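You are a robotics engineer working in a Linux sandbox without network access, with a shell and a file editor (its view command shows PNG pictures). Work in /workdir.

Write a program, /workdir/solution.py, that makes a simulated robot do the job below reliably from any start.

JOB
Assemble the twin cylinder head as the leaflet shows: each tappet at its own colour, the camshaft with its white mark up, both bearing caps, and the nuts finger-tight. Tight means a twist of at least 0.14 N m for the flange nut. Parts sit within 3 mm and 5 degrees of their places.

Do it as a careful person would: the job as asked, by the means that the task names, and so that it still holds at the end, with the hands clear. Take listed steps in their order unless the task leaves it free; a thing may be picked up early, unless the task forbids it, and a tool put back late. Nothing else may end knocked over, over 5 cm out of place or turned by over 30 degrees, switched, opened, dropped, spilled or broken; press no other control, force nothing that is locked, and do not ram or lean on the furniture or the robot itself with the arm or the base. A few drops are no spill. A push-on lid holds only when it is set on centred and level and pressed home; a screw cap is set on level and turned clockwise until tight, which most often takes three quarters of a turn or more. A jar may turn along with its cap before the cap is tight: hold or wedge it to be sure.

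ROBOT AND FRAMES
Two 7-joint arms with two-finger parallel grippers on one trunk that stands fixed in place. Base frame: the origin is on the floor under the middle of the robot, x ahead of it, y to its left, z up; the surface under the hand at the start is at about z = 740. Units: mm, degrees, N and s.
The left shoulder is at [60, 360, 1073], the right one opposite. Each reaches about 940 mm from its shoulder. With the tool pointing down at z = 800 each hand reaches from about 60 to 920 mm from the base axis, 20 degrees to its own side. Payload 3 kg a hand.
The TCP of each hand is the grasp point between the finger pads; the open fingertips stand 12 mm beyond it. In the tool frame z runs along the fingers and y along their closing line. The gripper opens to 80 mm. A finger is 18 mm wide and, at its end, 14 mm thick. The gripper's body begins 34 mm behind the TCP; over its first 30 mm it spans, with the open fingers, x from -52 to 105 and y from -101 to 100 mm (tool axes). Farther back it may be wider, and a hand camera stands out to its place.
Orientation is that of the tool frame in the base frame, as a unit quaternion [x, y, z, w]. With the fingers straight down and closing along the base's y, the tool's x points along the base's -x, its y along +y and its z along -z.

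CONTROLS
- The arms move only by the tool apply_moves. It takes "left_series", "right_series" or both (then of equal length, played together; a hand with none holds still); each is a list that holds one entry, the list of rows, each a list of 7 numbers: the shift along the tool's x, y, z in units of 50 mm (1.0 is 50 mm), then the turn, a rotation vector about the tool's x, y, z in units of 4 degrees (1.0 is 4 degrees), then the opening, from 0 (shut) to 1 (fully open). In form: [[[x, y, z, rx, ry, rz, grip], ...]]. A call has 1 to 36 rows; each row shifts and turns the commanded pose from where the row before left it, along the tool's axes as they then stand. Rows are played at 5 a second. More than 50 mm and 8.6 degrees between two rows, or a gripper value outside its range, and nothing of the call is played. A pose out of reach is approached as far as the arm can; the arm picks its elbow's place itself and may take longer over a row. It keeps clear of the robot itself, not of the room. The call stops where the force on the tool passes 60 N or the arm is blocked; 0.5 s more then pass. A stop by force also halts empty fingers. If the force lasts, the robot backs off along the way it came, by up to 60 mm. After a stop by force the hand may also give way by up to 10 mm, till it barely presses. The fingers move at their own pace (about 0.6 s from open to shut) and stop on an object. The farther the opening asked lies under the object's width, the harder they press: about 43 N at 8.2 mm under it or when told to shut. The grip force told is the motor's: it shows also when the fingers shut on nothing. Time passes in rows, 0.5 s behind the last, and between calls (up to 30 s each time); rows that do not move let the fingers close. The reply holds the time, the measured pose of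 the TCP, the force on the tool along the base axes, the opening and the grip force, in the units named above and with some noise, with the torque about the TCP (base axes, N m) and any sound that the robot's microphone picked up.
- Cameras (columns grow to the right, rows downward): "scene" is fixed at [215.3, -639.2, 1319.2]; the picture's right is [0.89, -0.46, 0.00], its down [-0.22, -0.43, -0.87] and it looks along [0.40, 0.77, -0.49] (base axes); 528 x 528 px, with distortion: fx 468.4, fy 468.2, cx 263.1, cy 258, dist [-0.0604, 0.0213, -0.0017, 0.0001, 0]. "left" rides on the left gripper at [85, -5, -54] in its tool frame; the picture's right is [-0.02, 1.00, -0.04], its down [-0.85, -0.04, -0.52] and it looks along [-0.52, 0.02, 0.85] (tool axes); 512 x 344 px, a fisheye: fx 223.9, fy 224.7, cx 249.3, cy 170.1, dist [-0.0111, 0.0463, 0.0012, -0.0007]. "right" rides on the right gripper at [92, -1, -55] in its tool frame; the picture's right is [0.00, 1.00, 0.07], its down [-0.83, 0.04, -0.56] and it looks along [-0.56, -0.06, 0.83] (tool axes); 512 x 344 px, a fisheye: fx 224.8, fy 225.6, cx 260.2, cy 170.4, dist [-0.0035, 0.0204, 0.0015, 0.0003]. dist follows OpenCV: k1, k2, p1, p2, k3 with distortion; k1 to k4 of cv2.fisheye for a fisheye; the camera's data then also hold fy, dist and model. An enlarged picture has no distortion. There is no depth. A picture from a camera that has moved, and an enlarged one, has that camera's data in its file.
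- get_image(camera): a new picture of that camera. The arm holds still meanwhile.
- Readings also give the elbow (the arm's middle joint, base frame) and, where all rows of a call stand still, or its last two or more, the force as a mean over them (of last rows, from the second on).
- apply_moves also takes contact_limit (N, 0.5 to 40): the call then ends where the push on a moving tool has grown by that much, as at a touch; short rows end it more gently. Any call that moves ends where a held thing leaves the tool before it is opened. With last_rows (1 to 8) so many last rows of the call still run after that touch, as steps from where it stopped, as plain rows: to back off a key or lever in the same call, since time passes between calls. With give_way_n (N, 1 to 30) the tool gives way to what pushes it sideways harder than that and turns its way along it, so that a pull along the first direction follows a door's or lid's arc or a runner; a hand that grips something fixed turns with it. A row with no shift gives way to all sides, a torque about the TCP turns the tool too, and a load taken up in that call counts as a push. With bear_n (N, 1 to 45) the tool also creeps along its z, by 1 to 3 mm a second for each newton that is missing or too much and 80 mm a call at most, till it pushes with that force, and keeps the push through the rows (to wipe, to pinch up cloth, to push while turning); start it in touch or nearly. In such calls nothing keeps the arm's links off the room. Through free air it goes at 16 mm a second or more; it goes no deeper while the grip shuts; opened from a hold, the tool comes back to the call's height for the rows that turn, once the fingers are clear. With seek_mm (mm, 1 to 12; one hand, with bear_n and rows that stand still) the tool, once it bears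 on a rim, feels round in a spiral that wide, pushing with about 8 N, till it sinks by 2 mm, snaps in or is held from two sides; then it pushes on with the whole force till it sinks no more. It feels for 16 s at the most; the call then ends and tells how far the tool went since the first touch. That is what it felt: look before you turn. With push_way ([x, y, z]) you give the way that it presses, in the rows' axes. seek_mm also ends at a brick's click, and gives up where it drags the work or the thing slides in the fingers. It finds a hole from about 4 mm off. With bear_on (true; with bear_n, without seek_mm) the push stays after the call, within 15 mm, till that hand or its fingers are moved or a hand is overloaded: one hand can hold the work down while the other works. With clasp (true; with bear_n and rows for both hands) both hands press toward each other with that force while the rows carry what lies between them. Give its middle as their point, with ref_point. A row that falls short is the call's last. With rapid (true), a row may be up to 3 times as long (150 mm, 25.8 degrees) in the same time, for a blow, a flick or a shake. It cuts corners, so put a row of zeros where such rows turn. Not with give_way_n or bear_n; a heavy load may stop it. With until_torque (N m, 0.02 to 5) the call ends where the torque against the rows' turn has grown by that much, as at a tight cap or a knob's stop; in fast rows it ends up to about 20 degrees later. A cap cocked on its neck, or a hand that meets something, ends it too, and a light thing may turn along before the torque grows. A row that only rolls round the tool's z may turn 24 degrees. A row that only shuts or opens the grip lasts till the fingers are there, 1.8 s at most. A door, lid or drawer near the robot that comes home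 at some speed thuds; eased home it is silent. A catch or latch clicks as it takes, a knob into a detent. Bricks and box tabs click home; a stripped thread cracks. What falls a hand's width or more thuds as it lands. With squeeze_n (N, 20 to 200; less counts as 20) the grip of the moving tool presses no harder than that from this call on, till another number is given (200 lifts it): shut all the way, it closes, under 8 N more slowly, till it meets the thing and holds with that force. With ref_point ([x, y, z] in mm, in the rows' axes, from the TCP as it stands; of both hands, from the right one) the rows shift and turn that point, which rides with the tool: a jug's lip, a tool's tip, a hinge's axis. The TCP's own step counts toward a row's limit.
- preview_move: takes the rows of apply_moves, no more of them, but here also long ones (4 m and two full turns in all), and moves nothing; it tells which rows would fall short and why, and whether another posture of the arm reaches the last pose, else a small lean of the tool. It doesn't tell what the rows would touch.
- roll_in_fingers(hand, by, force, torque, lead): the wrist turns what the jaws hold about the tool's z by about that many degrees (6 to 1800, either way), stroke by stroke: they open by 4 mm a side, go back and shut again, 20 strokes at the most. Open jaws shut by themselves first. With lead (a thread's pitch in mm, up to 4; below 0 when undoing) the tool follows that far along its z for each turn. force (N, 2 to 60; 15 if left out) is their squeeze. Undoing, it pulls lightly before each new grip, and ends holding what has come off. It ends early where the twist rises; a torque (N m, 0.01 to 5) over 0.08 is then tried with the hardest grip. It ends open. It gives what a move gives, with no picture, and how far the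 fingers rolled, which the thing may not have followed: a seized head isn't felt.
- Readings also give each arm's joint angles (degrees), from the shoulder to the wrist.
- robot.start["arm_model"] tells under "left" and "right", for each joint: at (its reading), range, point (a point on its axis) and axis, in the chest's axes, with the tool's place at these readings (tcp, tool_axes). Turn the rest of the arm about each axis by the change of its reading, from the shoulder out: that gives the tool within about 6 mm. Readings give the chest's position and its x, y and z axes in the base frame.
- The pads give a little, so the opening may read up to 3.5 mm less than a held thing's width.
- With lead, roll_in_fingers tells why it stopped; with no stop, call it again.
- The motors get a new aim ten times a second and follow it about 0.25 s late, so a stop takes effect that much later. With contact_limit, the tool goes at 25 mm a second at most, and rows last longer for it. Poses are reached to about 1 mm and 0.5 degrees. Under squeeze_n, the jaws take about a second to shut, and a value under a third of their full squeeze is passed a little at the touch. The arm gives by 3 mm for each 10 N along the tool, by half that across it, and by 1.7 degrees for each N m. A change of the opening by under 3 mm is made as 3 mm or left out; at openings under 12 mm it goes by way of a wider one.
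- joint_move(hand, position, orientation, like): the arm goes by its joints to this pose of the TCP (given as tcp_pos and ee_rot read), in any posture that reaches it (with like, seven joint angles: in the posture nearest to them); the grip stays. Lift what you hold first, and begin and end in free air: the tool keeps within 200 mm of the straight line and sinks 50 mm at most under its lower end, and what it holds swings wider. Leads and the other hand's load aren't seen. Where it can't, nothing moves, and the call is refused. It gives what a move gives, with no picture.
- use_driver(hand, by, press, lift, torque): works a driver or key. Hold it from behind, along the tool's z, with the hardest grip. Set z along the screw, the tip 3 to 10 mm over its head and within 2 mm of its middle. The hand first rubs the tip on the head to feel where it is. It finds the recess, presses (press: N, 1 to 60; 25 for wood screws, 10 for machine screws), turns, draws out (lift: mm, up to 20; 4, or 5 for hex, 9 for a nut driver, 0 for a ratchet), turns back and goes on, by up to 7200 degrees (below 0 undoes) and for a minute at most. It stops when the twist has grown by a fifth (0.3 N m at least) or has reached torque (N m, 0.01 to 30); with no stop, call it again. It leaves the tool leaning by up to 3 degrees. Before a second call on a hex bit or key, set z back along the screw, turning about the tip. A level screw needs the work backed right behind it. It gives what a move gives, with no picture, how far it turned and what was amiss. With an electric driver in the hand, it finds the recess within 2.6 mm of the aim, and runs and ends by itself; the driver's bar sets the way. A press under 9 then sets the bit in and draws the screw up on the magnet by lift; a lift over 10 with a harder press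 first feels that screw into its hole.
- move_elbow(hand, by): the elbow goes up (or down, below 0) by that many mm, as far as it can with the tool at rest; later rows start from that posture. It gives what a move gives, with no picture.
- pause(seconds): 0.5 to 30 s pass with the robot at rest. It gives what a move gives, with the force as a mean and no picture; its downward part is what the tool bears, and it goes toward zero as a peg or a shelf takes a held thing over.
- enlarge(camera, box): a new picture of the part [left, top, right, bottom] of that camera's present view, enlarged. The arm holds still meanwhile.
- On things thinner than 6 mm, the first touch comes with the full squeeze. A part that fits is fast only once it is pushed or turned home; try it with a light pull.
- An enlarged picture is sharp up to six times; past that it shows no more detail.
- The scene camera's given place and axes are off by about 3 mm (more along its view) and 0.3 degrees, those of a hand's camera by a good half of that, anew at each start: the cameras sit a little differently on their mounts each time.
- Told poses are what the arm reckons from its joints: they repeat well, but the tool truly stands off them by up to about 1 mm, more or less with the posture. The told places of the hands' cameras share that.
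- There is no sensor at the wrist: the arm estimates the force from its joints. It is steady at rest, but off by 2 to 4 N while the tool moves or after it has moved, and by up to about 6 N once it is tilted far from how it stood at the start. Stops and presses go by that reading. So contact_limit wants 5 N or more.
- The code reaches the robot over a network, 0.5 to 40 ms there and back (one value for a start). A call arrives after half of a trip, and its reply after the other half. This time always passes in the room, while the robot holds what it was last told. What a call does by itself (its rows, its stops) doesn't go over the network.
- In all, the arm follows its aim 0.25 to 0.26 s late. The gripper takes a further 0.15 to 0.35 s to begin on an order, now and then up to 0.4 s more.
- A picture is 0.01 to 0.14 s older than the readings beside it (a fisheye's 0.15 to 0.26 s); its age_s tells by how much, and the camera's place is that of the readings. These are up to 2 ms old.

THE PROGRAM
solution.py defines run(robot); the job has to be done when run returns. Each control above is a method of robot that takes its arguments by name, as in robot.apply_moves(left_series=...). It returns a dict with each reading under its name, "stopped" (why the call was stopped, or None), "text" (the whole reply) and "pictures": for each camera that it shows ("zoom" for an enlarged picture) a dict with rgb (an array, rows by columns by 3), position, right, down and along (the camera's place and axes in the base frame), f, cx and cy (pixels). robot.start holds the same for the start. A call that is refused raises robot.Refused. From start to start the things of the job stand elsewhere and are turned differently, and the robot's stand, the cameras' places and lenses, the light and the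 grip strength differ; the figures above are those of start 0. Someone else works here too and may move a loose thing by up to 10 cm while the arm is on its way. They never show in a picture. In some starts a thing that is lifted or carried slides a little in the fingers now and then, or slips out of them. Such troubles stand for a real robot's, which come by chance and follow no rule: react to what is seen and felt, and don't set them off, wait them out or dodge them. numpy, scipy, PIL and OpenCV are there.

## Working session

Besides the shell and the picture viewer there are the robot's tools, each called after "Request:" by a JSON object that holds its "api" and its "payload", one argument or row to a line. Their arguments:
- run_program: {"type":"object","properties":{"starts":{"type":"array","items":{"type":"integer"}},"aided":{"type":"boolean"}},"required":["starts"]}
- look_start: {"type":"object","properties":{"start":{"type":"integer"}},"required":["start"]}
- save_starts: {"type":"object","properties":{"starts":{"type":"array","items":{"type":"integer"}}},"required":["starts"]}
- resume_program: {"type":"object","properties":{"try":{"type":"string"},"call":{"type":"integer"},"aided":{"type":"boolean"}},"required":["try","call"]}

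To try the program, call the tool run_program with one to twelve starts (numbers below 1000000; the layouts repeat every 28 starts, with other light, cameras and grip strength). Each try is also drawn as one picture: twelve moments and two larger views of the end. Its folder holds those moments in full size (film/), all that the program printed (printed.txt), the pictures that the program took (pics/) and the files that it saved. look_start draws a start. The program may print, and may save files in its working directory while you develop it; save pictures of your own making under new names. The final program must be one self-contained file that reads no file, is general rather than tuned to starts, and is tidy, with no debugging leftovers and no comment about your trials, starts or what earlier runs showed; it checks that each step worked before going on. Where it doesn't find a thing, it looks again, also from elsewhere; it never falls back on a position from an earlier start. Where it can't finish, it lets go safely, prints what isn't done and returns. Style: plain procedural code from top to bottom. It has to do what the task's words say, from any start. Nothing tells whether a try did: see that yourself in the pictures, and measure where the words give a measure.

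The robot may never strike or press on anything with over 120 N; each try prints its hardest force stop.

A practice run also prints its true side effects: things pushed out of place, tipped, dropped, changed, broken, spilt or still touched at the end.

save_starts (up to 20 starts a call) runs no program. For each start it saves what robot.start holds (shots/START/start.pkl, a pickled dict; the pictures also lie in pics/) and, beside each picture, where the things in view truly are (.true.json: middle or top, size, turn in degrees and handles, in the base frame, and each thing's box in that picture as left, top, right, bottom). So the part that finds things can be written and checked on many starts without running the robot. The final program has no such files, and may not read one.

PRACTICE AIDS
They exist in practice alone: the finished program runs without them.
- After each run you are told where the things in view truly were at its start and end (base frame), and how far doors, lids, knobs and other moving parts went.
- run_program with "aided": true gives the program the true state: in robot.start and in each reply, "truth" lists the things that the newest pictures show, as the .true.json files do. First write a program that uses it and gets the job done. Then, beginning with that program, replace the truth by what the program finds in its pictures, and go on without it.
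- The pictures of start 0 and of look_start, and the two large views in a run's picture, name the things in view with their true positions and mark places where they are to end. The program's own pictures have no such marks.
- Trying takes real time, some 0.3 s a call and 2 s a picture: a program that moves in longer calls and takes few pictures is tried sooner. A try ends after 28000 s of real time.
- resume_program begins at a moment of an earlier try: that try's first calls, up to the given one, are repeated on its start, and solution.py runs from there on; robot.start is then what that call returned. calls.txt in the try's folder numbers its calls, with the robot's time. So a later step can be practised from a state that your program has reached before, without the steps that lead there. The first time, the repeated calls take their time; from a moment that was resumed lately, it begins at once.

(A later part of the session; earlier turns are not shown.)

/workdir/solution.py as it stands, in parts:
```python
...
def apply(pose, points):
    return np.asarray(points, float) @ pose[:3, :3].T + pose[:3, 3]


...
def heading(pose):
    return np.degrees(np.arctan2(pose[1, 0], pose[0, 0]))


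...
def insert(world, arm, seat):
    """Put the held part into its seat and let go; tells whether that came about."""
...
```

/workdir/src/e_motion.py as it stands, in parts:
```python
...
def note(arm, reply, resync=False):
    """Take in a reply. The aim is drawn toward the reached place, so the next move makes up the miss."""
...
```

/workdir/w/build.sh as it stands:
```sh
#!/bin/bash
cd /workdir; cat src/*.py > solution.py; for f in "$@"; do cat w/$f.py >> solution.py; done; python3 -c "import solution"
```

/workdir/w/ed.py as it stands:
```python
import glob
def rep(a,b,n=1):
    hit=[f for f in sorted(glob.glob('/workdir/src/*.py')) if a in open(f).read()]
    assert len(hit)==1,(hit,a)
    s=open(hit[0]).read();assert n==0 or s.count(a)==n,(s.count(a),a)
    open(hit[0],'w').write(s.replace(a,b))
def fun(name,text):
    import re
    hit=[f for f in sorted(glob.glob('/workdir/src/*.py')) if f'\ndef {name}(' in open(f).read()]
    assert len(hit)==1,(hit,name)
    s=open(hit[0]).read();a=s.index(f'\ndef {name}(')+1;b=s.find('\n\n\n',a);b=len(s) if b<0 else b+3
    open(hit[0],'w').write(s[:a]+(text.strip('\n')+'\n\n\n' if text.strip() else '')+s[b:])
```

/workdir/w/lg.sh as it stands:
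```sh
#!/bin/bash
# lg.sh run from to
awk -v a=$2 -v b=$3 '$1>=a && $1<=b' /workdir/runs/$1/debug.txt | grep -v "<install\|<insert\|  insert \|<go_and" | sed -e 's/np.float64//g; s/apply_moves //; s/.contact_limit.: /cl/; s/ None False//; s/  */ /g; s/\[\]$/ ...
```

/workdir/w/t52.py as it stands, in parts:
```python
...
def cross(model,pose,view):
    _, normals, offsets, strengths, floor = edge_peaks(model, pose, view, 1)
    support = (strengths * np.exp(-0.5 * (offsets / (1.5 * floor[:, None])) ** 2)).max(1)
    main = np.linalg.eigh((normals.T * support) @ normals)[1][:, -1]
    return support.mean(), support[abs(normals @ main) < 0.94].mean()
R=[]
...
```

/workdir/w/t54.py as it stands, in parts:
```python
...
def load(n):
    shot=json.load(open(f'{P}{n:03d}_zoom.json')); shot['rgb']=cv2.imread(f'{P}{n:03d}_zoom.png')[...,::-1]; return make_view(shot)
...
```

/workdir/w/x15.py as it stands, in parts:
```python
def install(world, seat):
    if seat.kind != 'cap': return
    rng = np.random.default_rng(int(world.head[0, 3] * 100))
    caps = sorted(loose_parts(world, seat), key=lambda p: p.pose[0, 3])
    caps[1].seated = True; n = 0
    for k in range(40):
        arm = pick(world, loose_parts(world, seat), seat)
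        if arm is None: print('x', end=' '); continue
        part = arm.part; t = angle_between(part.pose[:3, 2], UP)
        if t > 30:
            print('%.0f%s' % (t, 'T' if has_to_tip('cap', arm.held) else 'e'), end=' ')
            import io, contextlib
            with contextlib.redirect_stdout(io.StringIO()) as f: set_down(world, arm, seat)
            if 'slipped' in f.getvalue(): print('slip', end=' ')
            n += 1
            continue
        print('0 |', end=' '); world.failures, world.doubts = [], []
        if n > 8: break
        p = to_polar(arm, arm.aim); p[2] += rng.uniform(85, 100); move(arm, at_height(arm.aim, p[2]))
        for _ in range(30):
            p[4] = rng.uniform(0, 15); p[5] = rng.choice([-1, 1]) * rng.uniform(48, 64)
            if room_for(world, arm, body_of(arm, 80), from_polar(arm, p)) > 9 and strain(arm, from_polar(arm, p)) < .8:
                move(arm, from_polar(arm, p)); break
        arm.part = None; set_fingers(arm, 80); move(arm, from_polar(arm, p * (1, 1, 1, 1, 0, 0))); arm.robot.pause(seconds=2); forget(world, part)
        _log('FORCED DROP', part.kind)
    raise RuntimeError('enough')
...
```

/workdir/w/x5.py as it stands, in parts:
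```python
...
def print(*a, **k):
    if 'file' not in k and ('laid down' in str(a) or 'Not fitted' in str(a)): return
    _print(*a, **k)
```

```bash
cd /workdir && w/lg.sh 072_start424 236 360 150 | grep -v "look_again\|travel\| pick (\|survey\|identify\|go_and\|measure_held\|<pick" | sed 's/({cap P/(/; s/False None}) seat//' | head -70
```

```text
 239 448 plan_grip (([ 404.9 -320.9 744. ] y126.2 t179.6)  -> right P([ 426.3 -305.3 754.6] y36.2 t138.0) w30.5 c59.7 [3.1s]
 241 458 refit cap 0.78 (([-0.01,-0.,0.07]),([-0.06,0.13,-0.]))
 242 458 plan_grip (([ 406.5 -320.7 744.1] y126.2 t179.7)  -> right P([ 427.9 -305.1 754.7] y36.2 t138.0) w30.5 c59.4 [2.7s]
 244 465 * {cl9} [433.9, -301.2, 796.4] F [1.4, 0.9, 2.5] gap 30.8 ['hardest press of base, trunk or arm so far: 55 N', 'stops so far: 1', 'stopped in
 246 466 plan_grip (([ 406.5 -320.7 744.1] y126.2 t179.7)  -> right P([ 427.9 -305.1 754.7] y36.2 t138.0) w30.5 c62.4 [4.0s]
 248 472 refit cap 0.78 (([-0.01,0.,0.05]),([-0.,0.08,0.]))
 249 472 plan_grip (([ 406.5 -321.2 744.1] y126.2 t179.8)  -> right P([ 427.9 -305.5 754.8] y36.2 t138.0) w30.5 c62.2 [3.4s]
 251 479 * {cl9} [431.7, -300.9, 797.3] F [3.7, -1.0, 0.7] gap 30.8 ['hardest press of base, trunk or arm so far: 55 N', 'stops so far: 2', 'stopped i
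 253 481 plan_grip (([ 406.5 -321.2 744.1] y126.2 t179.8)  -> right P([ 434.8 -304.7 754.8] y1.2 t138.0) w44.3 c64.1 [4.5s]
 255 488 refit cap 0.79 (([-0.01,-0.,0.05]),([0.01,0.17,-0.01]))
 256 488 plan_grip (([ 406.6 -320.7 744.3] y126.3 t179.3)  -> right P([ 434.9 -304.4 754.9] y1.3 t138.0) w44.2 c63.5 [3.5s]
 262 502 shut 19.1 48.3
 263 502 refit cap 0.41 None
 264 502 refit cap 0.29 None
 268 518 plan_grip (([ 406.6 -320.7 744.3] y126.3 t179.3)  -> left P([ 427.2 -305.7 755.8] y36.3 t146.0) w30.5 c65.7 [5.9s]
 271 529 refit cap 0.31 None
 271 529 forget {cap P([ 406.6 -320.7 744.3] y126.3 t179.3) False None} doubtful=True -> None 
 279 553 preview: left hand would fall short: row 20, 21, 22 (row 20: the arm would meet the other arm; short by 24.0 mm and 3.0 degrees; another post
 280 553 preview: left hand would fall short: row 21 (row 21: the arm would meet the other arm; short by 3.0 mm and 0.0 degrees; no clear posture reac
 281 553 plan_grip (([ 393.2 -304.8 744.1] y87.6 t179.9)  -> left P([ 367.7 -303.7 755.7] y177.6 t146.0) w30.5 c61.8 [5.7s]
 284 566 refit cap 0.76 (([-0.01,0.,-0.08]),([0.02,0.08,-0.]))
 285 566 plan_grip (([ 395.9 -304.8 743.7] y87.5 t179.8)  -> left P([ 369.5 -303.6 754.5] y177.5 t138.0) w30.5 c56.8 [2.9s]
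 286 572 ! short left [-0.16 -0.04 1.77] 3.6 [36.6, 61.0, 47.2, 86.6, -92.8, 67.6, -62.3] ['hardest press of base, trunk or arm so far: 55 N', 'stops 
 288 572 plan_grip (([ 395.9 -304.8 743.7] y87.5 t179.8)  -> left P([ 369.5 -303.6 754.5] y177.5 t138.0) w30.5 c59.7 [3.4s]
 290 577 refit cap 0.79 (([-0.,0.,0.01]),([0.01,0.02,0.]))
 291 577 plan_grip (([ 396.3 -304.9 743.6] y87.5 t179.9)  -> left P([ 369.8 -303.7 754.4] y177.5 t138.0) w30.5 c59.8 [3.8s]
 294 588 shut 19.8 47.7
 295 588 refit cap 0.73 (([-0.37,-0.38,-0.37]),([-0.2,-0.47,-0.28]))
 295 588 set_down left seat[522.2 47.3 864.3]
 296 588 preview: left hand would fall short: row 3, 4 (row 3: the arm would meet the other arm; short by 11.0 mm and 0.0 degrees; another posture of 
 300 604 * {cl8} [700.3, 39.9, 793.1] F [-1.9, -2.5, -1.3] gap 19.8 ['hardest press of base, trunk or arm so far: 55 N', 'stops so far: 2']
 302 609 forget {cap P([709.5 23.6 771.2] y64.4 t92.1) False None} -> None 
 302 609 <set_down -> None [1.1s]
 308 624 plan_grip (([715.6 19.5 745.3] y59.3 t89.9)  -> right P([695.2 31.7 752.9] y149.3 t156.0) w28.4 c54.0 [1.6s]
 310 632 refit cap 0.74 (([0.04,-0.03,0.19]),([-0.07,-0.1,-0.]))
 311 632 plan_grip (([714.9 19.2 746. ] y59.5 t89.9)  -> right P([694.4 31.2 753.4] y149.5 t156.0) w28.4 c51.0 
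 313 639 * {cl9} [692.7, 33.7, 786.3] F [1.0, -0.4, 0.2] gap 28.2 ['hardest press of base, trunk or arm so far: 67 N', 'stops so far: 3', 'stopped in 
 315 641 plan_grip (([714.9 19.2 746. ] y59.5 t89.9)  -> right P([693.9 29.8 753.4] y175.5 t156.0) w42.0 c53.0 [1.2s]
 317 645 refit cap 0.72 (([0.01,0.01,0.02]),([0.05,-0.06,0.01]))
 318 645 plan_grip (([714.9 19.9 746. ] y59.5 t90.4)  -> right P([694. 30.5 753.4] y175.5 t156.0) w41.9 c52.6 [1.1s]
 320 652 * {cl9} [688.6, 32.4, 791.3] F [0.3, -1.6, 0.4] gap 42.0 ['hardest press of base, trunk or arm so far: 68 N', 'stops so far: 4', 'stopped in 
 322 654 plan_grip (([714.9 19.9 746. ] y59.5 t90.4)  -> right P([694.4 31.9 753.4] y149.5 t156.0) w28.5 c54.4 [1.3s]
 324 657 refit cap 0.74 (([0.02,-0.01,0.08]),([-0.06,-0.06,-0.01]))
 325 657 plan_grip (([714.8 19.6 746.1] y59.5 t90.0)  -> right P([694.3 31.7 753.5] y149.5 t156.0) w28.4 c54.0 [1.2s]
 327 663 * {cl9} [694.5, 32.8, 775.2] F [-0.6, -1.7, 2.0] gap 28.2 ['hardest press of base, trunk or arm so far: 68 N', 'stops so far: 5', 'stopped in
 329 666 plan_grip (([714.8 19.6 746.1] y59.5 t90.0)  -> right P([694.3 31.7 753.5] y-30.5 t156.0) w28.4 c55.5 [1.4s]
 332 676 refit cap 0.73 (([0.07,-0.07,-0.06]),([-0.06,0.07,-0.02]))
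 333 676 plan_grip (([712.7 20.9 745.9] y59.4 t89.8)  -> right P([692.2 33. 753.6] y-30.6 t156.0) w28.4 c53.1 [1.1s]
 335 683 * {cl9} [695.3, 38.9, 776.2] F [-2.4, -2.2, 1.1] gap 28.2 ['hardest press of base, trunk or arm so far: 78 N', 'stops so far: 6', 'stopped in
 337 686 plan_grip (([712.7 20.9 745.9] y59.4 t89.8)  -> right P([692.2 33. 753.6] y-30.6 t156.0) w28.4 c56.1 [1.3s]
 339 689 refit cap 0.72 (([-0.21,0.13,0.14]),([-0.03,0.18,-0.]))
 340 689 plan_grip (([713.2 20.3 745.8] y59.3 t89.7)  -> right P([692.7 32.5 753.5] y-30.7 t156.0) w28.5 c56.0 [1.4s]
 342 696 * {cl9} [694.9, 36.8, 776.1] F [-0.8, -0.8, -0.2] gap 28.2 ['hardest press of base, trunk or arm so far: 78 N', 'stops so far: 7', 'stopped i
 344 698 plan_grip (([713.2 20.3 745.8] y59.3 t89.7)  -> right P([692.3 31. 753.5] y175.5 t156.0) w42.1 c57.7 [1.5s]
 347 710 refit cap 0.70 (([0.04,0.01,0.14]),([-0.,-0.07,0.]))
 348 710 plan_grip (([715.2 19.6 746.1] y59.6 t90.2)  -> right P([694.2 30.2 753.6] y175.5 t156.0) w41.9 c55.5 [1.1s]
 350 716 * {cl9} [694.7, 30.2, 788.9] F [-1.2, 0.3, 2.5] gap 42.0 ['hardest press of base, trunk or arm so far: 78 N', 'stops so far: 8', 'stopped in 
 354 728 plan_grip (([715.2 19.6 746.1] y59.6 t90.2)  -> left P([697.5 30. 750.9] y-30.4 t179.8) w28.5 c60.0 [1.8s]
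 356 736 refit cap 0.76 (([0.18,-0.14,-0.26]),([-0.09,0.02,-0.03]))
 357 736 plan_grip (([713.1 19.7 744.7] y59.3 t89.9)  -> left P([695.5 30.2 749.8] y-30.7 t179.9) w28.4 c58.1 [1.2s]
 360 745 shut 18.5 47.9
```

```bash
cd /workdir && w/lg.sh 072_start424 244 244 600; w/lg.sh 072_start424 313 313 600;  w/lg.sh 072_start397 207 207 600; for c in 100 150 200 230 240 243 244 300 307 312 313 335; do grep "^ *$c " runs/072_start424/joints.txt | cut -c1-220; done;  grep "^ *207 " runs/072_start397/joints.txt | cut -c1-220; sed -n 106,250p src/e_motion.py
```

```text
 244 465 * {cl9} [433.9, -301.2, 796.4] F [1.4, 0.9, 2.5] gap 30.8 ['hardest press of base, trunk or arm so far: 55 N', 'stops so far: 1', 'stopped in row 7 (right hand): the arm was blocked (forearm on something outside); the commanded pose is now the measured one']
 313 639 * {cl9} [692.7, 33.7, 786.3] F [1.0, -0.4, 0.2] gap 28.2 ['hardest press of base, trunk or arm so far: 67 N', 'stops so far: 3', 'stopped in row 11 (right hand): the arm was blocked (hand on something outside); the commanded pose is now the measured one']
 207 401 * {cl9} [488.1, -309.4, 767.8] F [0.3, 2.4, 1.6] gap 29.0 ['hardest press of base, trunk or arm so far: 34 N', 'stops so far: 1', 'stopped in row 12 (right hand): the arm was blocked (forearm on something outside); the commanded pose is now the measured one']
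    yaw = np.degrees(np.arctan2(-pose[0, 1], pose[1, 1]))
    return np.array([azimuth, np.hypot(x, y), pose[2, 3], arm.twist + wrap(yaw - azimuth - arm.twist),
                     *lean_for(pose[2, :3])])


def stance(arm):
    """The hand's present polar place, its twist counted the way that the last joint has gone."""
    polar, turned = to_polar(arm, arm.aim), arm.sense * arm.joints[6]
    polar[3] = turned + wrap(polar[3] - turned)
    return polar


def from_polar(arm, polar):
    azimuth, radius, z, twist, pitch, roll = polar
    return tool_frame(apply(frame(arm.shoulder * (1, 1, 0), azimuth), (radius, 0, z)), azimuth + twist, pitch, roll)


def lean_for(direction):
    """The pitch and roll at which this direction of the tool points up."""
    x, y, z = direction
    return np.degrees([np.arctan2(x, -z), np.arcsin(np.clip(y, -1, 1))])


def wrist_points(arm, pose):
    """The middle of the wrist, then more points inside its housing and the forearm."""
    behind = pose[:3, 3] - 207 * pose[:3, 2]
    forearm = unit(unit((behind - arm.shoulder) * (1, 1, 0)) - 0.9 * UP)
    outward = unit(forearm - pose[:3, 2] * (forearm @ pose[:3, 2]))
    axes = np.array([outward, np.cross(outward, pose[:3, 2]), forearm])
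    return behind - block((88,), (0, 40, 80), (0, 60, 120)) @ axes


def strain(arm, pose):
    """0 where the arm stands at ease, 1 and more where it cannot reach."""
    x, y, _ = pose[:3, 3] - 207 * pose[:3, 2] - arm.shoulder
    twist = wrap(np.degrees(np.arctan2(-pose[0, 1], pose[1, 1]) - np.arctan2(y, x)) - arm.twist)
    wrist = wrist_points(arm, pose)[0] - arm.shoulder
    nearest = np.linalg.norm(np.r_[wrist[:2], max(wrist[2], 0)])
    return max(0.0, 1 + (np.linalg.norm(wrist) - REACH) / 75, (290 - nearest) / 60, (abs(twist) - 110) / 42)


def sweep(arm, stops, step):
    """A smooth way through polar places, which keeps the wrist within its range."""
    poses = [from_polar(arm, stop) for stop in stops]
    rows = np.cumsum([0] + [rows_for(start, goal, step) + 1e-6 for start, goal in zip(poses, poses[1:])])
    return [from_polar(arm, [np.interp(part * rows[-1], rows, column) for column in stops.T])
            for part in eased(rows[-1])]


def known_things(world, without=None):
    """The models and poses of all that is known and not in a hand."""
    held = [arm.part for arm in world.arms] + [without]
    return world.fixtures + [(part.model, part.pose) for part in world.parts
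                             if not any(part is other for other in held)]


def clearance(points, things, limit=25):
    """The least room between the points and the things, up to a limit."""
    for model, pose in things:
        local = apply(inverse(pose), points)
        local = local[within(local, model["corners"], limit)]
        for solid in model["solids"] if len(local) else ():
            near = local[within(local, solid["corners"], max(limit, 0))]
            if len(near):
                limit = min(limit, (near @ solid["planes"][:, :3].T + solid["planes"][:, 3]).max(1).min())
    return limit


def within(points, corners, margin):
    return ((points > corners.min(0) - margin) & (points < corners.max(0) + margin)).all(1)


def room_for(world, arm, points, pose, without=None, limit=10):
    """The room that the wrist and these points of the hand have at a pose; none if they reach the table."""
    for cloud, radius in ((apply(pose, points), 0), (wrist_points(arm, pose), 62)):
        if cloud[:, 2].min() - radius < world.table + 1:
            return 0
        limit = clearance(cloud, known_things(world, without), limit + radius) - radius
    return limit


def body_of(arm, opening):
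    return hand_points(arm.mount, opening)


def climb(world, arm, body, stops):
    """For each polar place in turn, the height that clears everything up to there."""
    heights = [world.table + 75]
    for stop in stops:
        z = max(heights[-1], stop[2])
        while room_for(world, arm, body, at_height(from_polar(arm, stop), z), limit=20) < 18:
            z += 10
        heights.append(z)
    return np.array(heights[1:])


def route(world, arm, goal):
    """A low way up, over everything and down to the goal, and how many of its poses are well clear."""
    first, last = stance(arm), to_polar(arm, goal)
    stops = np.linspace(first, last, 2 + int(distance(arm.aim, goal) / 25 + np.abs(last - first)[3:].sum() / 15))
    body = body_of(arm, max(arm.gap, arm.opening))
    if arm.part:
        body = np.vstack([body, apply(arm.held, arm.part.model["edges"][:, :3])])
        stops[:, 2] = stops[:, 2].min()
    for stop in stops[1:-1]:
        stop[1] -= max(0, np.linalg.norm(wrist_points(arm, from_polar(arm, stop))[0] - arm.shoulder) - REACH)
    heights = np.minimum(climb(world, arm, body, stops), climb(world, arm, body, stops[::-1])[::-1])
    stops[:, 2] = ndimage.grey_dilation(heights, structure=-20.0 * np.maximum(abs(np.arange(-15, 16)) - 1, 0))
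    step = 22 if arm.part else 38
    up = line(arm.aim, from_polar(arm, stops[0]), step) + sweep(arm, stops, step)
    down = line(up[-1], goal, step)
    clear = list(itertools.takewhile(lambda pose: room_for(world, arm, body, pose) > 9, down))
    return up + down, len(up + clear)


def travel(world, arm, goal):
    """Follow the route to the goal, feeling the way where room is short; tells whether the hand got there."""
    way, clear = route(world, arm, goal)
    if not play(arm, way[:clear] + [way[clear - 1]]):
        return False
    return clear == len(way) or move(arm, goal, 8, contact_limit=12)


def make_way(world, arm):
    """Park every hand but this one, in a second go if the first falls short."""
    for other in world.arms * 2:
        if other is not arm and distance(other.aim, other.parking) > 30:
            travel(world, other, other.parking)


def can_follow(world, arm, goal):
    """Park the other hand and ask whether this one can travel to the goal."""
    make_way(world, arm)
    way, _ = route(world, arm, goal)
    try:
        reply = arm.robot.preview_move(**rows_through(arm, way[::-(len(way) // 36 + 1)][::-1]))
    except arm.robot.Refused:
        return False
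    return not any("fall short" in key for key in reply)


def picture(world, arm, point, radius, without=None):
    """An enlarged view of the room round a point; what else is known may hide things in it."""
    ball = point + radius * unit(shell((-1, 1), (-1, 1), (-1, 1), 0.5))
    pixels = project(dict(arm.lens, pose=arm.tool @ arm.mount), ball)
```

```bash
cd /workdir && head -3 runs/072_start424/joints.txt | cut -c1-250; grep -n "joints.txt" -B6 -A6 w/debug.py | cut -c1-220; echo; grep -l "arm was blocked" runs/0[4-7]*/debug.txt | while read f; do echo $f $(grep -c "arm was blocked" $f) $(grep -o "blocked ([a-z ]*)" $f | sort | uniq -c | tr '\n' ' ') $(grep -o "arm so far: [0-9]*" $f | tail -1); done; ls -d runs/0[4-7]*/debug.txt | wc -l
```

```text
[4, 'apply_moves', 'left', [14.4, 17.1, 7.7, 90.1, -2.4, 73.1, 22.5], [222.9, 307.0, 1351.2], [666.7, 126.9, 1110.8], [-0.001, 1.0, 0.001, -0.001]]
[7, 'apply_moves', 'right', [3.7, -18.5, 4.6, 126.8, 1.5, 71.8, 7.4], [37.0, -354.8, 1399.1], [511.2, -290.1, 1148.9], [-0.001, 1.0, -0.001, -0.001]]
[9, 'apply_moves', 'right', [-11.3, -47.1, -15.5, 150.5, -11.7, 75.9, -19.2], [-118.0, -347.0, 1346.2], [329.7, -519.9, 1123.5], [-0.001, 1.0, 0.0, -0.001]]
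81-        def g(**k):
82-            if n == 'apply_moves' and '_hook' in globals(): _hook(self._r, k)
83-            r = x(**k); _D['calls'] += 1; _D['t'] = r.get('time_s', _D['t']); _D['truth'] = r.get('truth', _D['truth'])
84-            h = k.get('hand') or ('left' if 'left_series' in k else 'right')
85-            if h + '_joint angles' in r:
86-                _D['reply'] = r
87:                with open('joints.txt', 'a') as f: print([_D['calls'], n, h, r[h + '_joint angles'], r[h + '_elbow'], r[h + '_tcp_pos'], r[h + '_ee_rot']], file=f)
88-            if n == 'preview_move':
89-                if any('fall short' in q for q in r): _log('  preview:', r['text'][:230].replace('\n', ' '))
90-            elif n not in ('enlarge', 'get_image') and (r['stopped'] or n != 'apply_moves' or (len(k) > 1 and k.get("contact_limit") not in (9, 20) and "squeeze_n" not in k)):
91-                _log('  *', n, {a: b for a, b in k.items() if 'series' not in a}, r[h + '_tcp_pos'], 'F', r[h + '_contact_force'], 'gap', r[h + '_finger_gap'], r['text'].split('chest axes')[-1].split('\n')[1:])
92-            elif 'heard' in r['text']: _log('  * heard', r['text'].split('heard')[1][:60])
93-            return r

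runs/058_start397/debug.txt 2 1 blocked (forearm on something outside) arm so far: 66
runs/072_start397/debug.txt 1 1 blocked (forearm on something outside) arm so far: 34
runs/072_start424/debug.txt 8 4 blocked (forearm on something outside) 4 blocked (hand on something outside) arm so far: 78
149
```

```bash
cd /workdir && for c in 232 240 243 244 251 262 309 312 313 320 327 335 342 350; do grep "^\[$c," runs/072_start424/joints.txt | cut -c1-220 | sed "s/'apply_moves', //"; done;  grep "^\[207," runs/072_start397/joints.txt | cut -c1-220; grep "blocked" runs/072_start424/debug.txt | sed 's/\* .*blocked//' | cut -c1-60; grep "blocked" runs/058_start397/debug.txt | cut -c1-120; python3 - <<'E'
import pickle,sys
sys.path.insert(0,'.')
from solution import *
w=pickle.load(open('runs/072_start424/world.pkl','rb'))
for m,p in w.fixtures: c=apply(p,m['corners']); print(c.min(0).round(),c.max(0).round(), round(heading(p)))
E
```

```text
[232, 'right', [-120.1, -58.1, 97.4, 160.2, 92.6, 112.2, -78.2], [268.0, -164.0, 1231.0], [355.1, -388.0, 841.9], [0.149, 0.874, 0.46, 0.047]]
[240, 'right', [-86.9, -76.8, 105.0, 129.3, 49.8, 87.8, -62.9], [121.8, -43.9, 1125.1], [425.8, -305.9, 814.4], [-0.292, 0.886, -0.109, -0.342]]
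[243, 'right', [-87.0, -77.6, 104.7, 128.9, 50.2, 88.5, -63.2], [123.1, -43.0, 1120.9], [427.9, -305.4, 814.9], [-0.292, 0.886, -0.109, -0.342]]
[244, 'right', [-88.1, -77.9, 106.9, 127.8, 52.4, 86.5, -62.2], [129.1, -44.0, 1116.0], [433.9, -301.2, 796.4], [-0.293, 0.89, -0.108, -0.332]]
[251, 'right', [-88.0, -77.4, 107.0, 128.0, 51.8, 86.5, -62.2], [127.9, -44.0, 1118.1], [431.7, -300.9, 797.3], [-0.293, 0.889, -0.108, -0.335]]
[262, 'right', [-103.4, -77.8, 110.6, 121.6, 62.8, 98.2, -39.8], [208.1, -72.0, 1112.1], [435.8, -305.6, 756.0], [-0.008, 0.935, 0.002, -0.356]]
[309, 'right', [-102.4, -73.5, 121.0, 81.9, 47.1, 45.6, -131.5], [195.9, -67.0, 1122.0], [695.3, 31.6, 812.3], [0.943, -0.26, 0.198, 0.056]]
[312, 'right', [-102.1, -73.2, 121.0, 82.4, 47.1, 45.6, -131.6], [194.8, -67.0, 1123.1], [693.9, 31.1, 813.5], [0.943, -0.26, 0.198, 0.056]]
[313, 'right', [-102.4, -76.2, 121.8, 81.3, 49.7, 43.6, -131.5], [196.8, -65.1, 1105.9], [692.7, 33.7, 786.3], [0.943, -0.261, 0.201, 0.049]]
[320, 'right', [-105.2, -66.9, 131.8, 89.8, 54.1, 28.1, -165.9], [201.0, -74.9, 1146.0], [688.6, 32.4, 791.3], [0.976, -0.043, 0.212, -0.001]]
[327, 'right', [-103.6, -77.0, 123.0, 79.9, 48.1, 43.4, -130.8], [202.0, -66.9, 1100.0], [694.5, 32.8, 775.2], [0.944, -0.256, 0.2, 0.056]]
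[335, 'right', [-99.8, -84.3, 114.4, 78.4, 61.1, 48.1, 45.5], [187.8, -60.0, 1069.8], [695.3, 38.9, 776.2], [0.259, 0.943, -0.047, 0.205]]
[342, 'right', [-99.9, -84.3, 114.4, 78.4, 60.5, 48.6, 45.9], [189.0, -60.1, 1071.0], [694.9, 36.8, 776.1], [0.26, 0.942, -0.052, 0.205]]
[350, 'right', [-113.1, -61.4, 141.3, 89.7, 35.7, 24.1, -156.5], [228.8, -96.9, 1168.0], [694.7, 30.2, 788.9], [0.977, -0.041, 0.207, 0.01]]
[207, 'apply_moves', 'right', [-92.0, -81.3, 106.9, 127.7, 70.2, 78.7, -68.8], [150.0, -46.9, 1097.0], [488.1, -309.4, 767.8], [-0.301, 0.932, -0.064, -0.193]]
 244   465       (forearm on something outside); the command
 251   479       (forearm on something outside); the command
 313   639       (hand on something outside); the commanded 
 320   652       (forearm on something outside); the command
 327   663       (hand on something outside); the commanded 
 335   683       (hand on something outside); the commanded 
 342   696       (hand on something outside); the commanded 
 350   716       (forearm on something outside); the command
 335   604        * apply_moves {'contact_limit': 8} [426.9, -381.6, 794.4] F [-0.5, 1.2, -0.3] gap 18.8 ['hardest press
 338   609        * apply_moves {'contact_limit': 8} [463.7, -346.8, 790.5] F [-1.7, 1.4, 0.7] gap 18.8 ['hardest press 
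[ 416. -209.  735.] [613. 110. 889.] -94
[ 663. -464.  733.] [ 954.    5. 1010.] -102
[ 303. -149.  735.] [365.  79. 767.] 85
```

View /workdir/runs/072_start424/film.png

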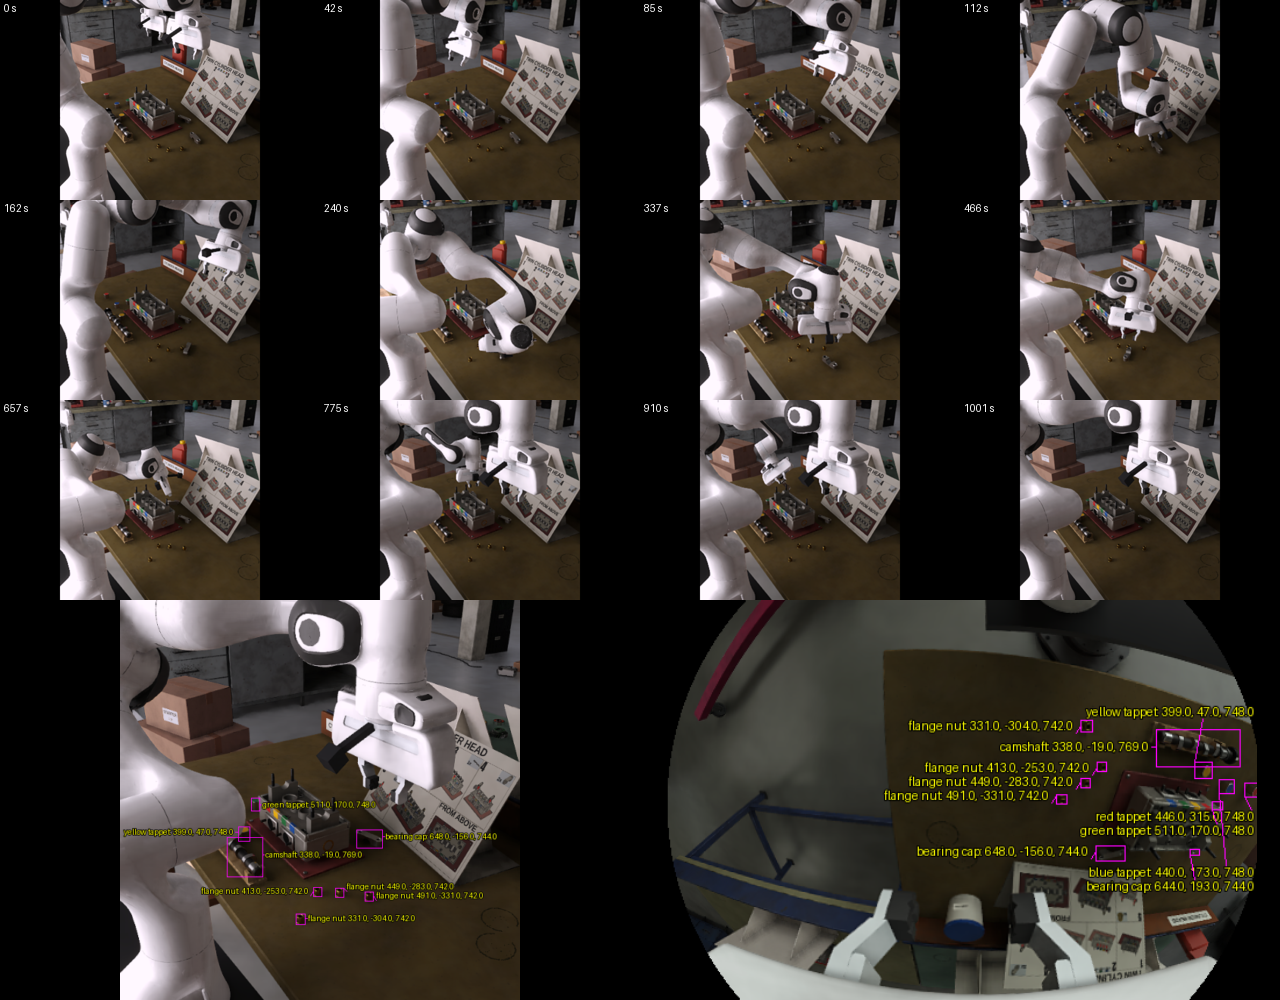

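```bash
cd /workdir && cat > w/t56.py <<'E'
import glob,sys,numpy as np
from scipy.spatial.transform import Rotation as R
def load(f):
    out=[]
    for l in open(f):
        c,n,h,j,e,p,q=eval(l)
        S=np.array([60,360 if h=='left' else -360,1073.])
        W=np.array(p)-207*R.from_quat(q).as_matrix()[:,2]
        a=(W-S)/np.linalg.norm(W-S); up=np.array([0,0,1.])-a*a[2]; up/=np.linalg.norm(up); sd=np.cross(up,a)*(1 if h=='right' else -1)
        E=np.array(e)-S
        out.append((c,h=='right',np.degrees(np.arctan2(E@sd,E@up)),*j,e[2]))
    return np.array(out)
if __name__=='__main__':
    rows=[]
    for f in sorted(glob.glob('runs/0[4-7]*/joints.txt')):
        d=load(f); rows.append((abs(d[:,2]).max(),abs(d[:,5]).max(),d[:,-1].min(),f[5:17],abs(d[-3:,5]).max()))
    a=np.array([r[:3] for r in rows]); print(np.percentile(a,[10,50,75,90],axis=0).round())
    for r in sorted(rows)[::-1][:22]: print(np.round(r[:3]),r[3],r[4])
    d=load('runs/072_start424/joints.txt'); d=d[(d[:,1]==1)&(d[:,0]>95)&(d[:,0]<200)]
    np.set_printoptions(suppress=True,linewidth=150); print(d[::3].round())
E
python3 w/t56.py; sed -n 1,60p src/e_motion.py
```

```text
[[  21.   28. 1061.]
 [  42.   50. 1145.]
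 [  65.  117. 1194.]
 [  83.  144. 1248.]]
[ 179.   34. 1056.] 053_start240 19.8
[ 177.   66. 1041.] 068_start412 32.0
[ 175.   46. 1061.] 046_start44/ 14.0
[ 171.   41. 1065.] 048_start100 31.9
[ 169.   64. 1052.] 069_start440 30.4
[ 144.   68. 1053.] 070_start412 26.2
[  96.  142. 1021.] 072_start397 20.5
[  94.  127. 1016.] 058_start412 109.4
[  94.  149. 1022.] 052_start101 110.7
[  92.  124. 1055.] 054_start282 38.1
[  89.  150. 1105.] 051_start30/ 45.5
[  85.  141. 1050.] 072_start424 14.2
[  85.   72. 1056.] 070_start392 37.2
[  84.  117. 1090.] 070_start424 92.0
[  83.  127. 1088.] 053_start238 43.9
[  83.  116. 1164.] 067_start424 17.1
[  82.  136. 1065.] 067_start425 133.6
[  82.  140. 1084.] 046_start50/ 15.1
[  82.  150. 1028.] 071_start412 16.2
[  80.  148. 1067.] 059_start412 142.2
[  78.  150. 1074.] 059_start424 133.5
[  78.  136. 1060.] 047_start80/ 46.4
[[  96.    1.   -2.   -8.   12.    7.  142.   -3.   26.  -75. 1366.]
 [ 103.    1.   -4.    5.   37.    5.  108.  -18.   84.  -14. 1277.]
 [ 108.    1.   -4.    6.   44.    4.  106.  -20.   78.   -9. 1244.]
 [ 113.    1.  -81. -120.   80.   62.  149.  -48.   50. -139. 1091.]
 [ 120.    1.   69.  -87.  -68.  100.  151.   75.   70.  -66. 1180.]
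 [ 125.    1.   72.  -93.  -70.  111.  147.   84.   66.  -68. 1151.]
 [ 129.    1.   45. -124.  -47.  105.  139.   67.   99.  -87. 1272.]
 [ 133.    1.   62.  -97.  -60.   73.  122.   39.  105.  -45. 1251.]
 [ 141.    1.   64. -121.  -63.  116.  152.  122.   99.   24. 1182.]
 [ 146.    1.   73. -106.  -75.  106.  131.   45.   99. -186. 1132.]
 [ 149.    1.   71. -104.  -74.  104.  128.   44.  103. -182. 1140.]
 [ 158.    1.   83.  -71.  -79.  112.  158.   62.   58.  -98. 1105.]
 [ 162.    1.   82.  -68.  -79.  106.  159.   58.   61.  -98. 1112.]
 [ 165.    1.   60.  -79.  -58.   91.  167.   83.   59. -132. 1238.]
 [ 172.    1.   66.  -90.  -64.  101.  153.   87.   62. -116. 1199.]
 [ 177.    1.   69.  -96.  -67.  113.  149.   97.   59. -119. 1167.]
 [ 181.    1.   55. -124.  -61.  110.  118.   42.  106. -111. 1200.]
 [ 185.    1.   68. -104.  -65.   74.  117.   43.  108.  -48. 1228.]
 [ 193.    1.   67. -138.  -73.  112.  131.   93.  111.    2. 1136.]
 [ 198.    1.   69. -130.  -72.  107.  145.   88.  118. -138. 1150.]]
# ---------------------------------------------------------------- the arms and their cameras

REACH = 705  # from the shoulder to the wrist, with the elbow still a little bent


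def read_tool(reading, hand):
    pose = frame(reading[hand + "_tcp_pos"])
    pose[:3, :3] = Rotation.from_quat(reading[hand + "_ee_rot"]).as_matrix()
    return pose


def new_arm(robot, hand):
    """An arm's state: aim is the pose it was last told, tool the one it reached.

    sense is the way its last joint turns the hand, twist the middle of that joint's range.
    """
    start, joints = robot.start, robot.start["arm_model"][hand]
    tool, lens = read_tool(start, hand), make_view(robot.get_image(camera=hand)["pictures"][hand])
    shoulder = start["chest position"] + np.array(joints["point"][0]) @ np.array(start["chest axes"])
    sense = -np.sign(np.dot(joints["axis"][6], joints["tool_axes"][2]))
    return SimpleNamespace(
        robot=robot, hand=hand, shoulder=shoulder, sense=sense, twist=sense * np.mean(joints["range"][6]),
        aim=tool, tool=tool, joints=start[hand + "_joint angles"], opening=80.0, gap=80.0,
        part=None, held=None, gripped_at=None, parking=tool_frame(shoulder + (270, 160 * np.sign(shoulder[1]), 50)),
        lens=lens, gains=1.0, told_mount=inverse(tool) @ lens["pose"], mount=inverse(tool) @ lens["pose"])


def note(arm, reply, resync=False):
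    """Take in a reply. The aim is drawn toward the reached place, so the next move makes up the miss."""
    arm.tool = read_tool(reply, arm.hand)
    arm.joints, arm.gap = reply[arm.hand + "_joint angles"], reply[arm.hand + "_finger_gap"]
    if arm.opening == 0 and "left the tool" in (reply["stopped"] or ""):
        arm.gap = 0.0
    arrived = not reply["stopped"] and distance(arm.tool, arm.aim) < 9 and turn_between(arm.tool, arm.aim) < 2.2
    arm.aim = shifted(arm.aim, 0.6 * (arm.tool - arm.aim)[:3, 3]) if arrived and not resync else arm.tool
    return arrived


def rows_through(arm, poses):
    """The argument of apply_moves that leads through these poses."""
    rows = []
    for before, after in zip([arm.aim] + poses, poses):
        step = inverse(before) @ after
        turn = Rotation.from_matrix(step[:3, :3]).as_rotvec(degrees=True)
        rows.append(np.r_[step[:3, 3] / 50, turn / 4, arm.opening / 80].tolist())
    return {arm.hand + "_series": [rows]}


def play(arm, poses, **options):
    """Move through the poses, one a row; tells whether the hand got to the last."""
    for first in range(0, len(poses), 36):
        batch = poses[first:first + 36]
        reply = arm.robot.apply_moves(**rows_through(arm, batch), **options)
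        arm.aim = batch[-1]
        if not note(arm, reply):
            return False
    return True


def rows_for(start, goal, step):
```

```bash
cd /workdir && cat > w/t57.py <<'E'
import sys; sys.path.insert(0,'w')
from t56 import *
np.set_printoptions(suppress=True,linewidth=170)
n=0
for f in sorted(glob.glob('runs/0[45]*/joints.txt')):
    if f[5:8]>'057': continue
    L=[eval(l) for l in open(f)]; d=load(f); n+=1
    for h in (0,1):
        idx=np.where(d[:,1]==h)[0]; on=False
        for k,i in enumerate(idx):
            if not on and abs(d[i,5])>80:
                on=True; j=idx[k-1]; i0=i; k0=k
                lean=np.degrees(np.arccos(-R.from_quat(L[i][6]).as_matrix()[2,2]))
                msg=(f[5:17],'LR'[h],int(d[i,0]),d[j,3:6].round(),np.round(L[j][5]),'->',d[i,3:6].round(),np.round(L[i][5]),round(lean))
            if on and (abs(d[i,5])<50 or k==len(idx)-1):
                on=False; print(*msg,'for',k-k0,'sw',round(abs(d[idx[k0:k+1],2]).max()))
print(n)
E
python3 w/t57.py | sed 's/  */ /g; s/\.\]/]/g; s/\. / /g' | tail -42
```

```text
051_start30/ L 1451 [ 49 -83 -48] [ 334 522 1122] -> [137 -53 -98] [ 630 238 1078] 24 for 2 sw 71
051_start30/ L 1467 [ 44 -78 -47] [ 334 522 1122] -> [133 -52 -95] [ 669 341 1078] 24 for 1 sw 70
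051_start30/ L 1478 [ 43 -78 -46] [ 331 522 1123] -> [135 -70 -88] [ 819 313 1078] 24 for 1 sw 77
051_start30/ L 1548 [ 43 -78 -47] [ 331 522 1123] -> [ 138 -47 -104] [ 629 238 1078] 24 for 2 sw 65
051_start30/ L 1564 [ 39 -74 -46] [ 332 522 1122] -> [ 134 -47 -101] [ 670 341 1078] 24 for 1 sw 64
051_start30/ L 1574 [ 39 -73 -46] [ 332 522 1123] -> [135 -66 -91] [ 818 313 1077] 24 for 1 sw 73
051_start30/ R 392 [ 19 -59 -37] [ 330 -520 1124] -> [ 163 -65 -122] [660 -85 898] 34 for 15 sw 53
051_start30/ R 490 [ 82 52 -79] [ 612 61 1120] -> [ 96 37 -92] [ 600 -171 1099] 0 for 7 sw 43
051_start30/ R 684 [ 31 -66 -42] [ 329 -518 1128] -> [ 118 -34 -111] [ 606 -459 1077] 24 for 1 sw 51
051_start30/ R 693 [ 29 -65 -41] [ 330 -518 1125] -> [ 125 -47 -102] [ 752 -410 1075] 24 for 1 sw 50
051_start30/ R 702 [ 28 -64 -41] [ 330 -518 1126] -> [ 118 -43 -113] [ 647 -618 1078] 25 for 2 sw 65
051_start30/ R 923 [ 24 -61 -39] [ 330 -519 1126] -> [164 -63 -90] [ 672 -15 1070] 24 for 8 sw 78
051_start30/ R 947 [ 49 -84 -47] [ 332 -520 1121] -> [ 131 -56 -101] [ 715 -295 1078] 24 for 1 sw 77
051_start30/ R 956 [ 48 -84 -47] [ 330 -520 1123] -> [119 -49 -89] [ 574 -292 1079] 24 for 1 sw 76
051_start30/ R 976 [ 48 -82 -47] [ 330 -520 1122] -> [112 -54 -91] [ 607 -456 1078] 24 for 1 sw 74
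051_start30/ R 990 [ 46 -81 -47] [ 330 -521 1123] -> [ 162 -68 -104] [644 -37 919] 12 for 2 sw 75
051_start30/ R 1065 [ 19 -59 -37] [ 330 -520 1122] -> [ 129 -37 -113] [ 751 -408 1078] 24 for 1 sw 41
051_start30/ R 1149 [ 32 -68 -44] [ 331 -521 1122] -> [ 137 -43 -118] [ 714 -296 1078] 24 for 1 sw 55
051_start30/ R 1163 [ 31 -67 -43] [ 331 -520 1123] -> [ 125 -25 -109] [ 574 -292 1079] 24 for 11 sw 55
052_start101 L 293 [ 72 35 -62] [ 593 16 1080] -> [ 109 54 -149] [ 330 520 1123] 0 for 1 sw 32
052_start101 L 352 [ 79 47 -78] [ 593 16 1080] -> [ 105 56 -146] [ 330 520 1123] 0 for 1 sw 35
052_start101 L 393 [ 79 46 -77] [ 592 16 1080] -> [ 107 55 -148] [ 331 519 1124] 0 for 11 sw 57
052_start101 R 239 [ 30 -67 -42] [ 329 -519 1124] -> [164 -76 -99] [725 -35 922] 1 for 16 sw 78
052_start101 R 295 [ 48 -82 -47] [ 332 -521 1122] -> [ 147 -75 -101] [535 -19 838] 6 for 9 sw 77
052_start101 R 354 [ 48 -83 -47] [ 332 -521 1121] -> [164 -93 -89] [547 -16 841] 24 for 9 sw 94
052_start101 R 395 [ 48 -82 -47] [ 332 -521 1122] -> [164 -86 -94] [547 -18 844] 24 for 9 sw 94
052_start101 R 439 [ 48 -83 -47] [ 331 -521 1123] -> [ 163 -63 -111] [ 748 -83 1038] 24 for 1 sw 75
052_start33/ R 379 [-47 -46 13] [ 330 -520 1124] -> [-58 -31 116] [359 -71 824] 29 for 15 sw 38
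052_start37/ L 290 [-87 32 60] [500 463 824] -> [-119 -30 109] [ 595 337 1077] 24 for 17 sw 49
052_start39/ L 296 [28 8 5] [410 230 831] -> [ 102 39 -101] [ 484 227 1072] 24 for 58 sw 61
052_start42/ L 255 [ 90 28 -65] [ 476 -23 1081] -> [ 110 52 -149] [ 336 521 1125] 1 for 3 sw 31
052_start42/ L 313 [125 57 -66] [394 -27 839] -> [ 97 44 -82] [ 476 -23 1081] 25 for 7 sw 44
052_start42/ L 333 [121 42 -59] [396 -22 836] -> [ 97 46 -84] [ 476 -24 1081] 24 for 2 sw 47
052_start42/ L 431 [ 88 22 -57] [467 206 830] -> [ 90 42 -83] [ 525 74 1081] 24 for 3 sw 43
052_start42/ L 453 [ 97 39 -79] [ 474 -22 1081] -> [ 109 54 -149] [ 331 520 1124] 0 for 0 sw 32
052_start42/ R 338 [ 32 -68 -44] [ 330 -520 1122] -> [ 164 -53 -112] [423 -25 842] 24 for 26 sw 75
052_start42/ R 455 [ 47 -82 -47] [ 330 -520 1122] -> [ 153 -50 -104] [381 -23 834] 31 for 12 sw 70
053_start238 L 144 [ 95 26 -65] [460 190 831] -> [122 -33 -92] [ 530 196 1082] 24 for 19 sw 83
053_start245 R 155 [ 96 49 -57] [ 520 -200 819] -> [ 76 54 -90] [ 580 -202 1075] 24 for 8 sw 57
053_start245 R 420 [ 56 54 -59] [ 702 7 1034] -> [ 108 54 -148] [ 329 -519 1123] 0 for 5 sw 41
054_start282 L 105 [ 90 26 -66] [460 220 824] -> [119 -32 -92] [ 534 222 1079] 24 for 54 sw 92
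89
```

```bash
cd /workdir && python3 - <<'E'
import sys; sys.path.insert(0,'w')
from ed import *
rep('''def travel(world, arm, goal):''','''def raise_elbow(arm):
    """Bring an elbow that has swung aside back up, since the forearm would pass low over things."""
    if abs(arm.joints[2]) > 35:
        note(arm, arm.robot.move_elbow(hand=arm.hand, by=300), resync=True)


def travel(world, arm, goal):''')
rep('''        return False
    return clear == len(way)''','''        return False
    raise_elbow(arm)
    return clear == len(way)''')
E
sed -i 's/if n > 8: break/if n > 8 or arm.tool[0, 3] < 370: break/' w/x15.py; w/build.sh debug quick x15
```

```text
(no output)
```

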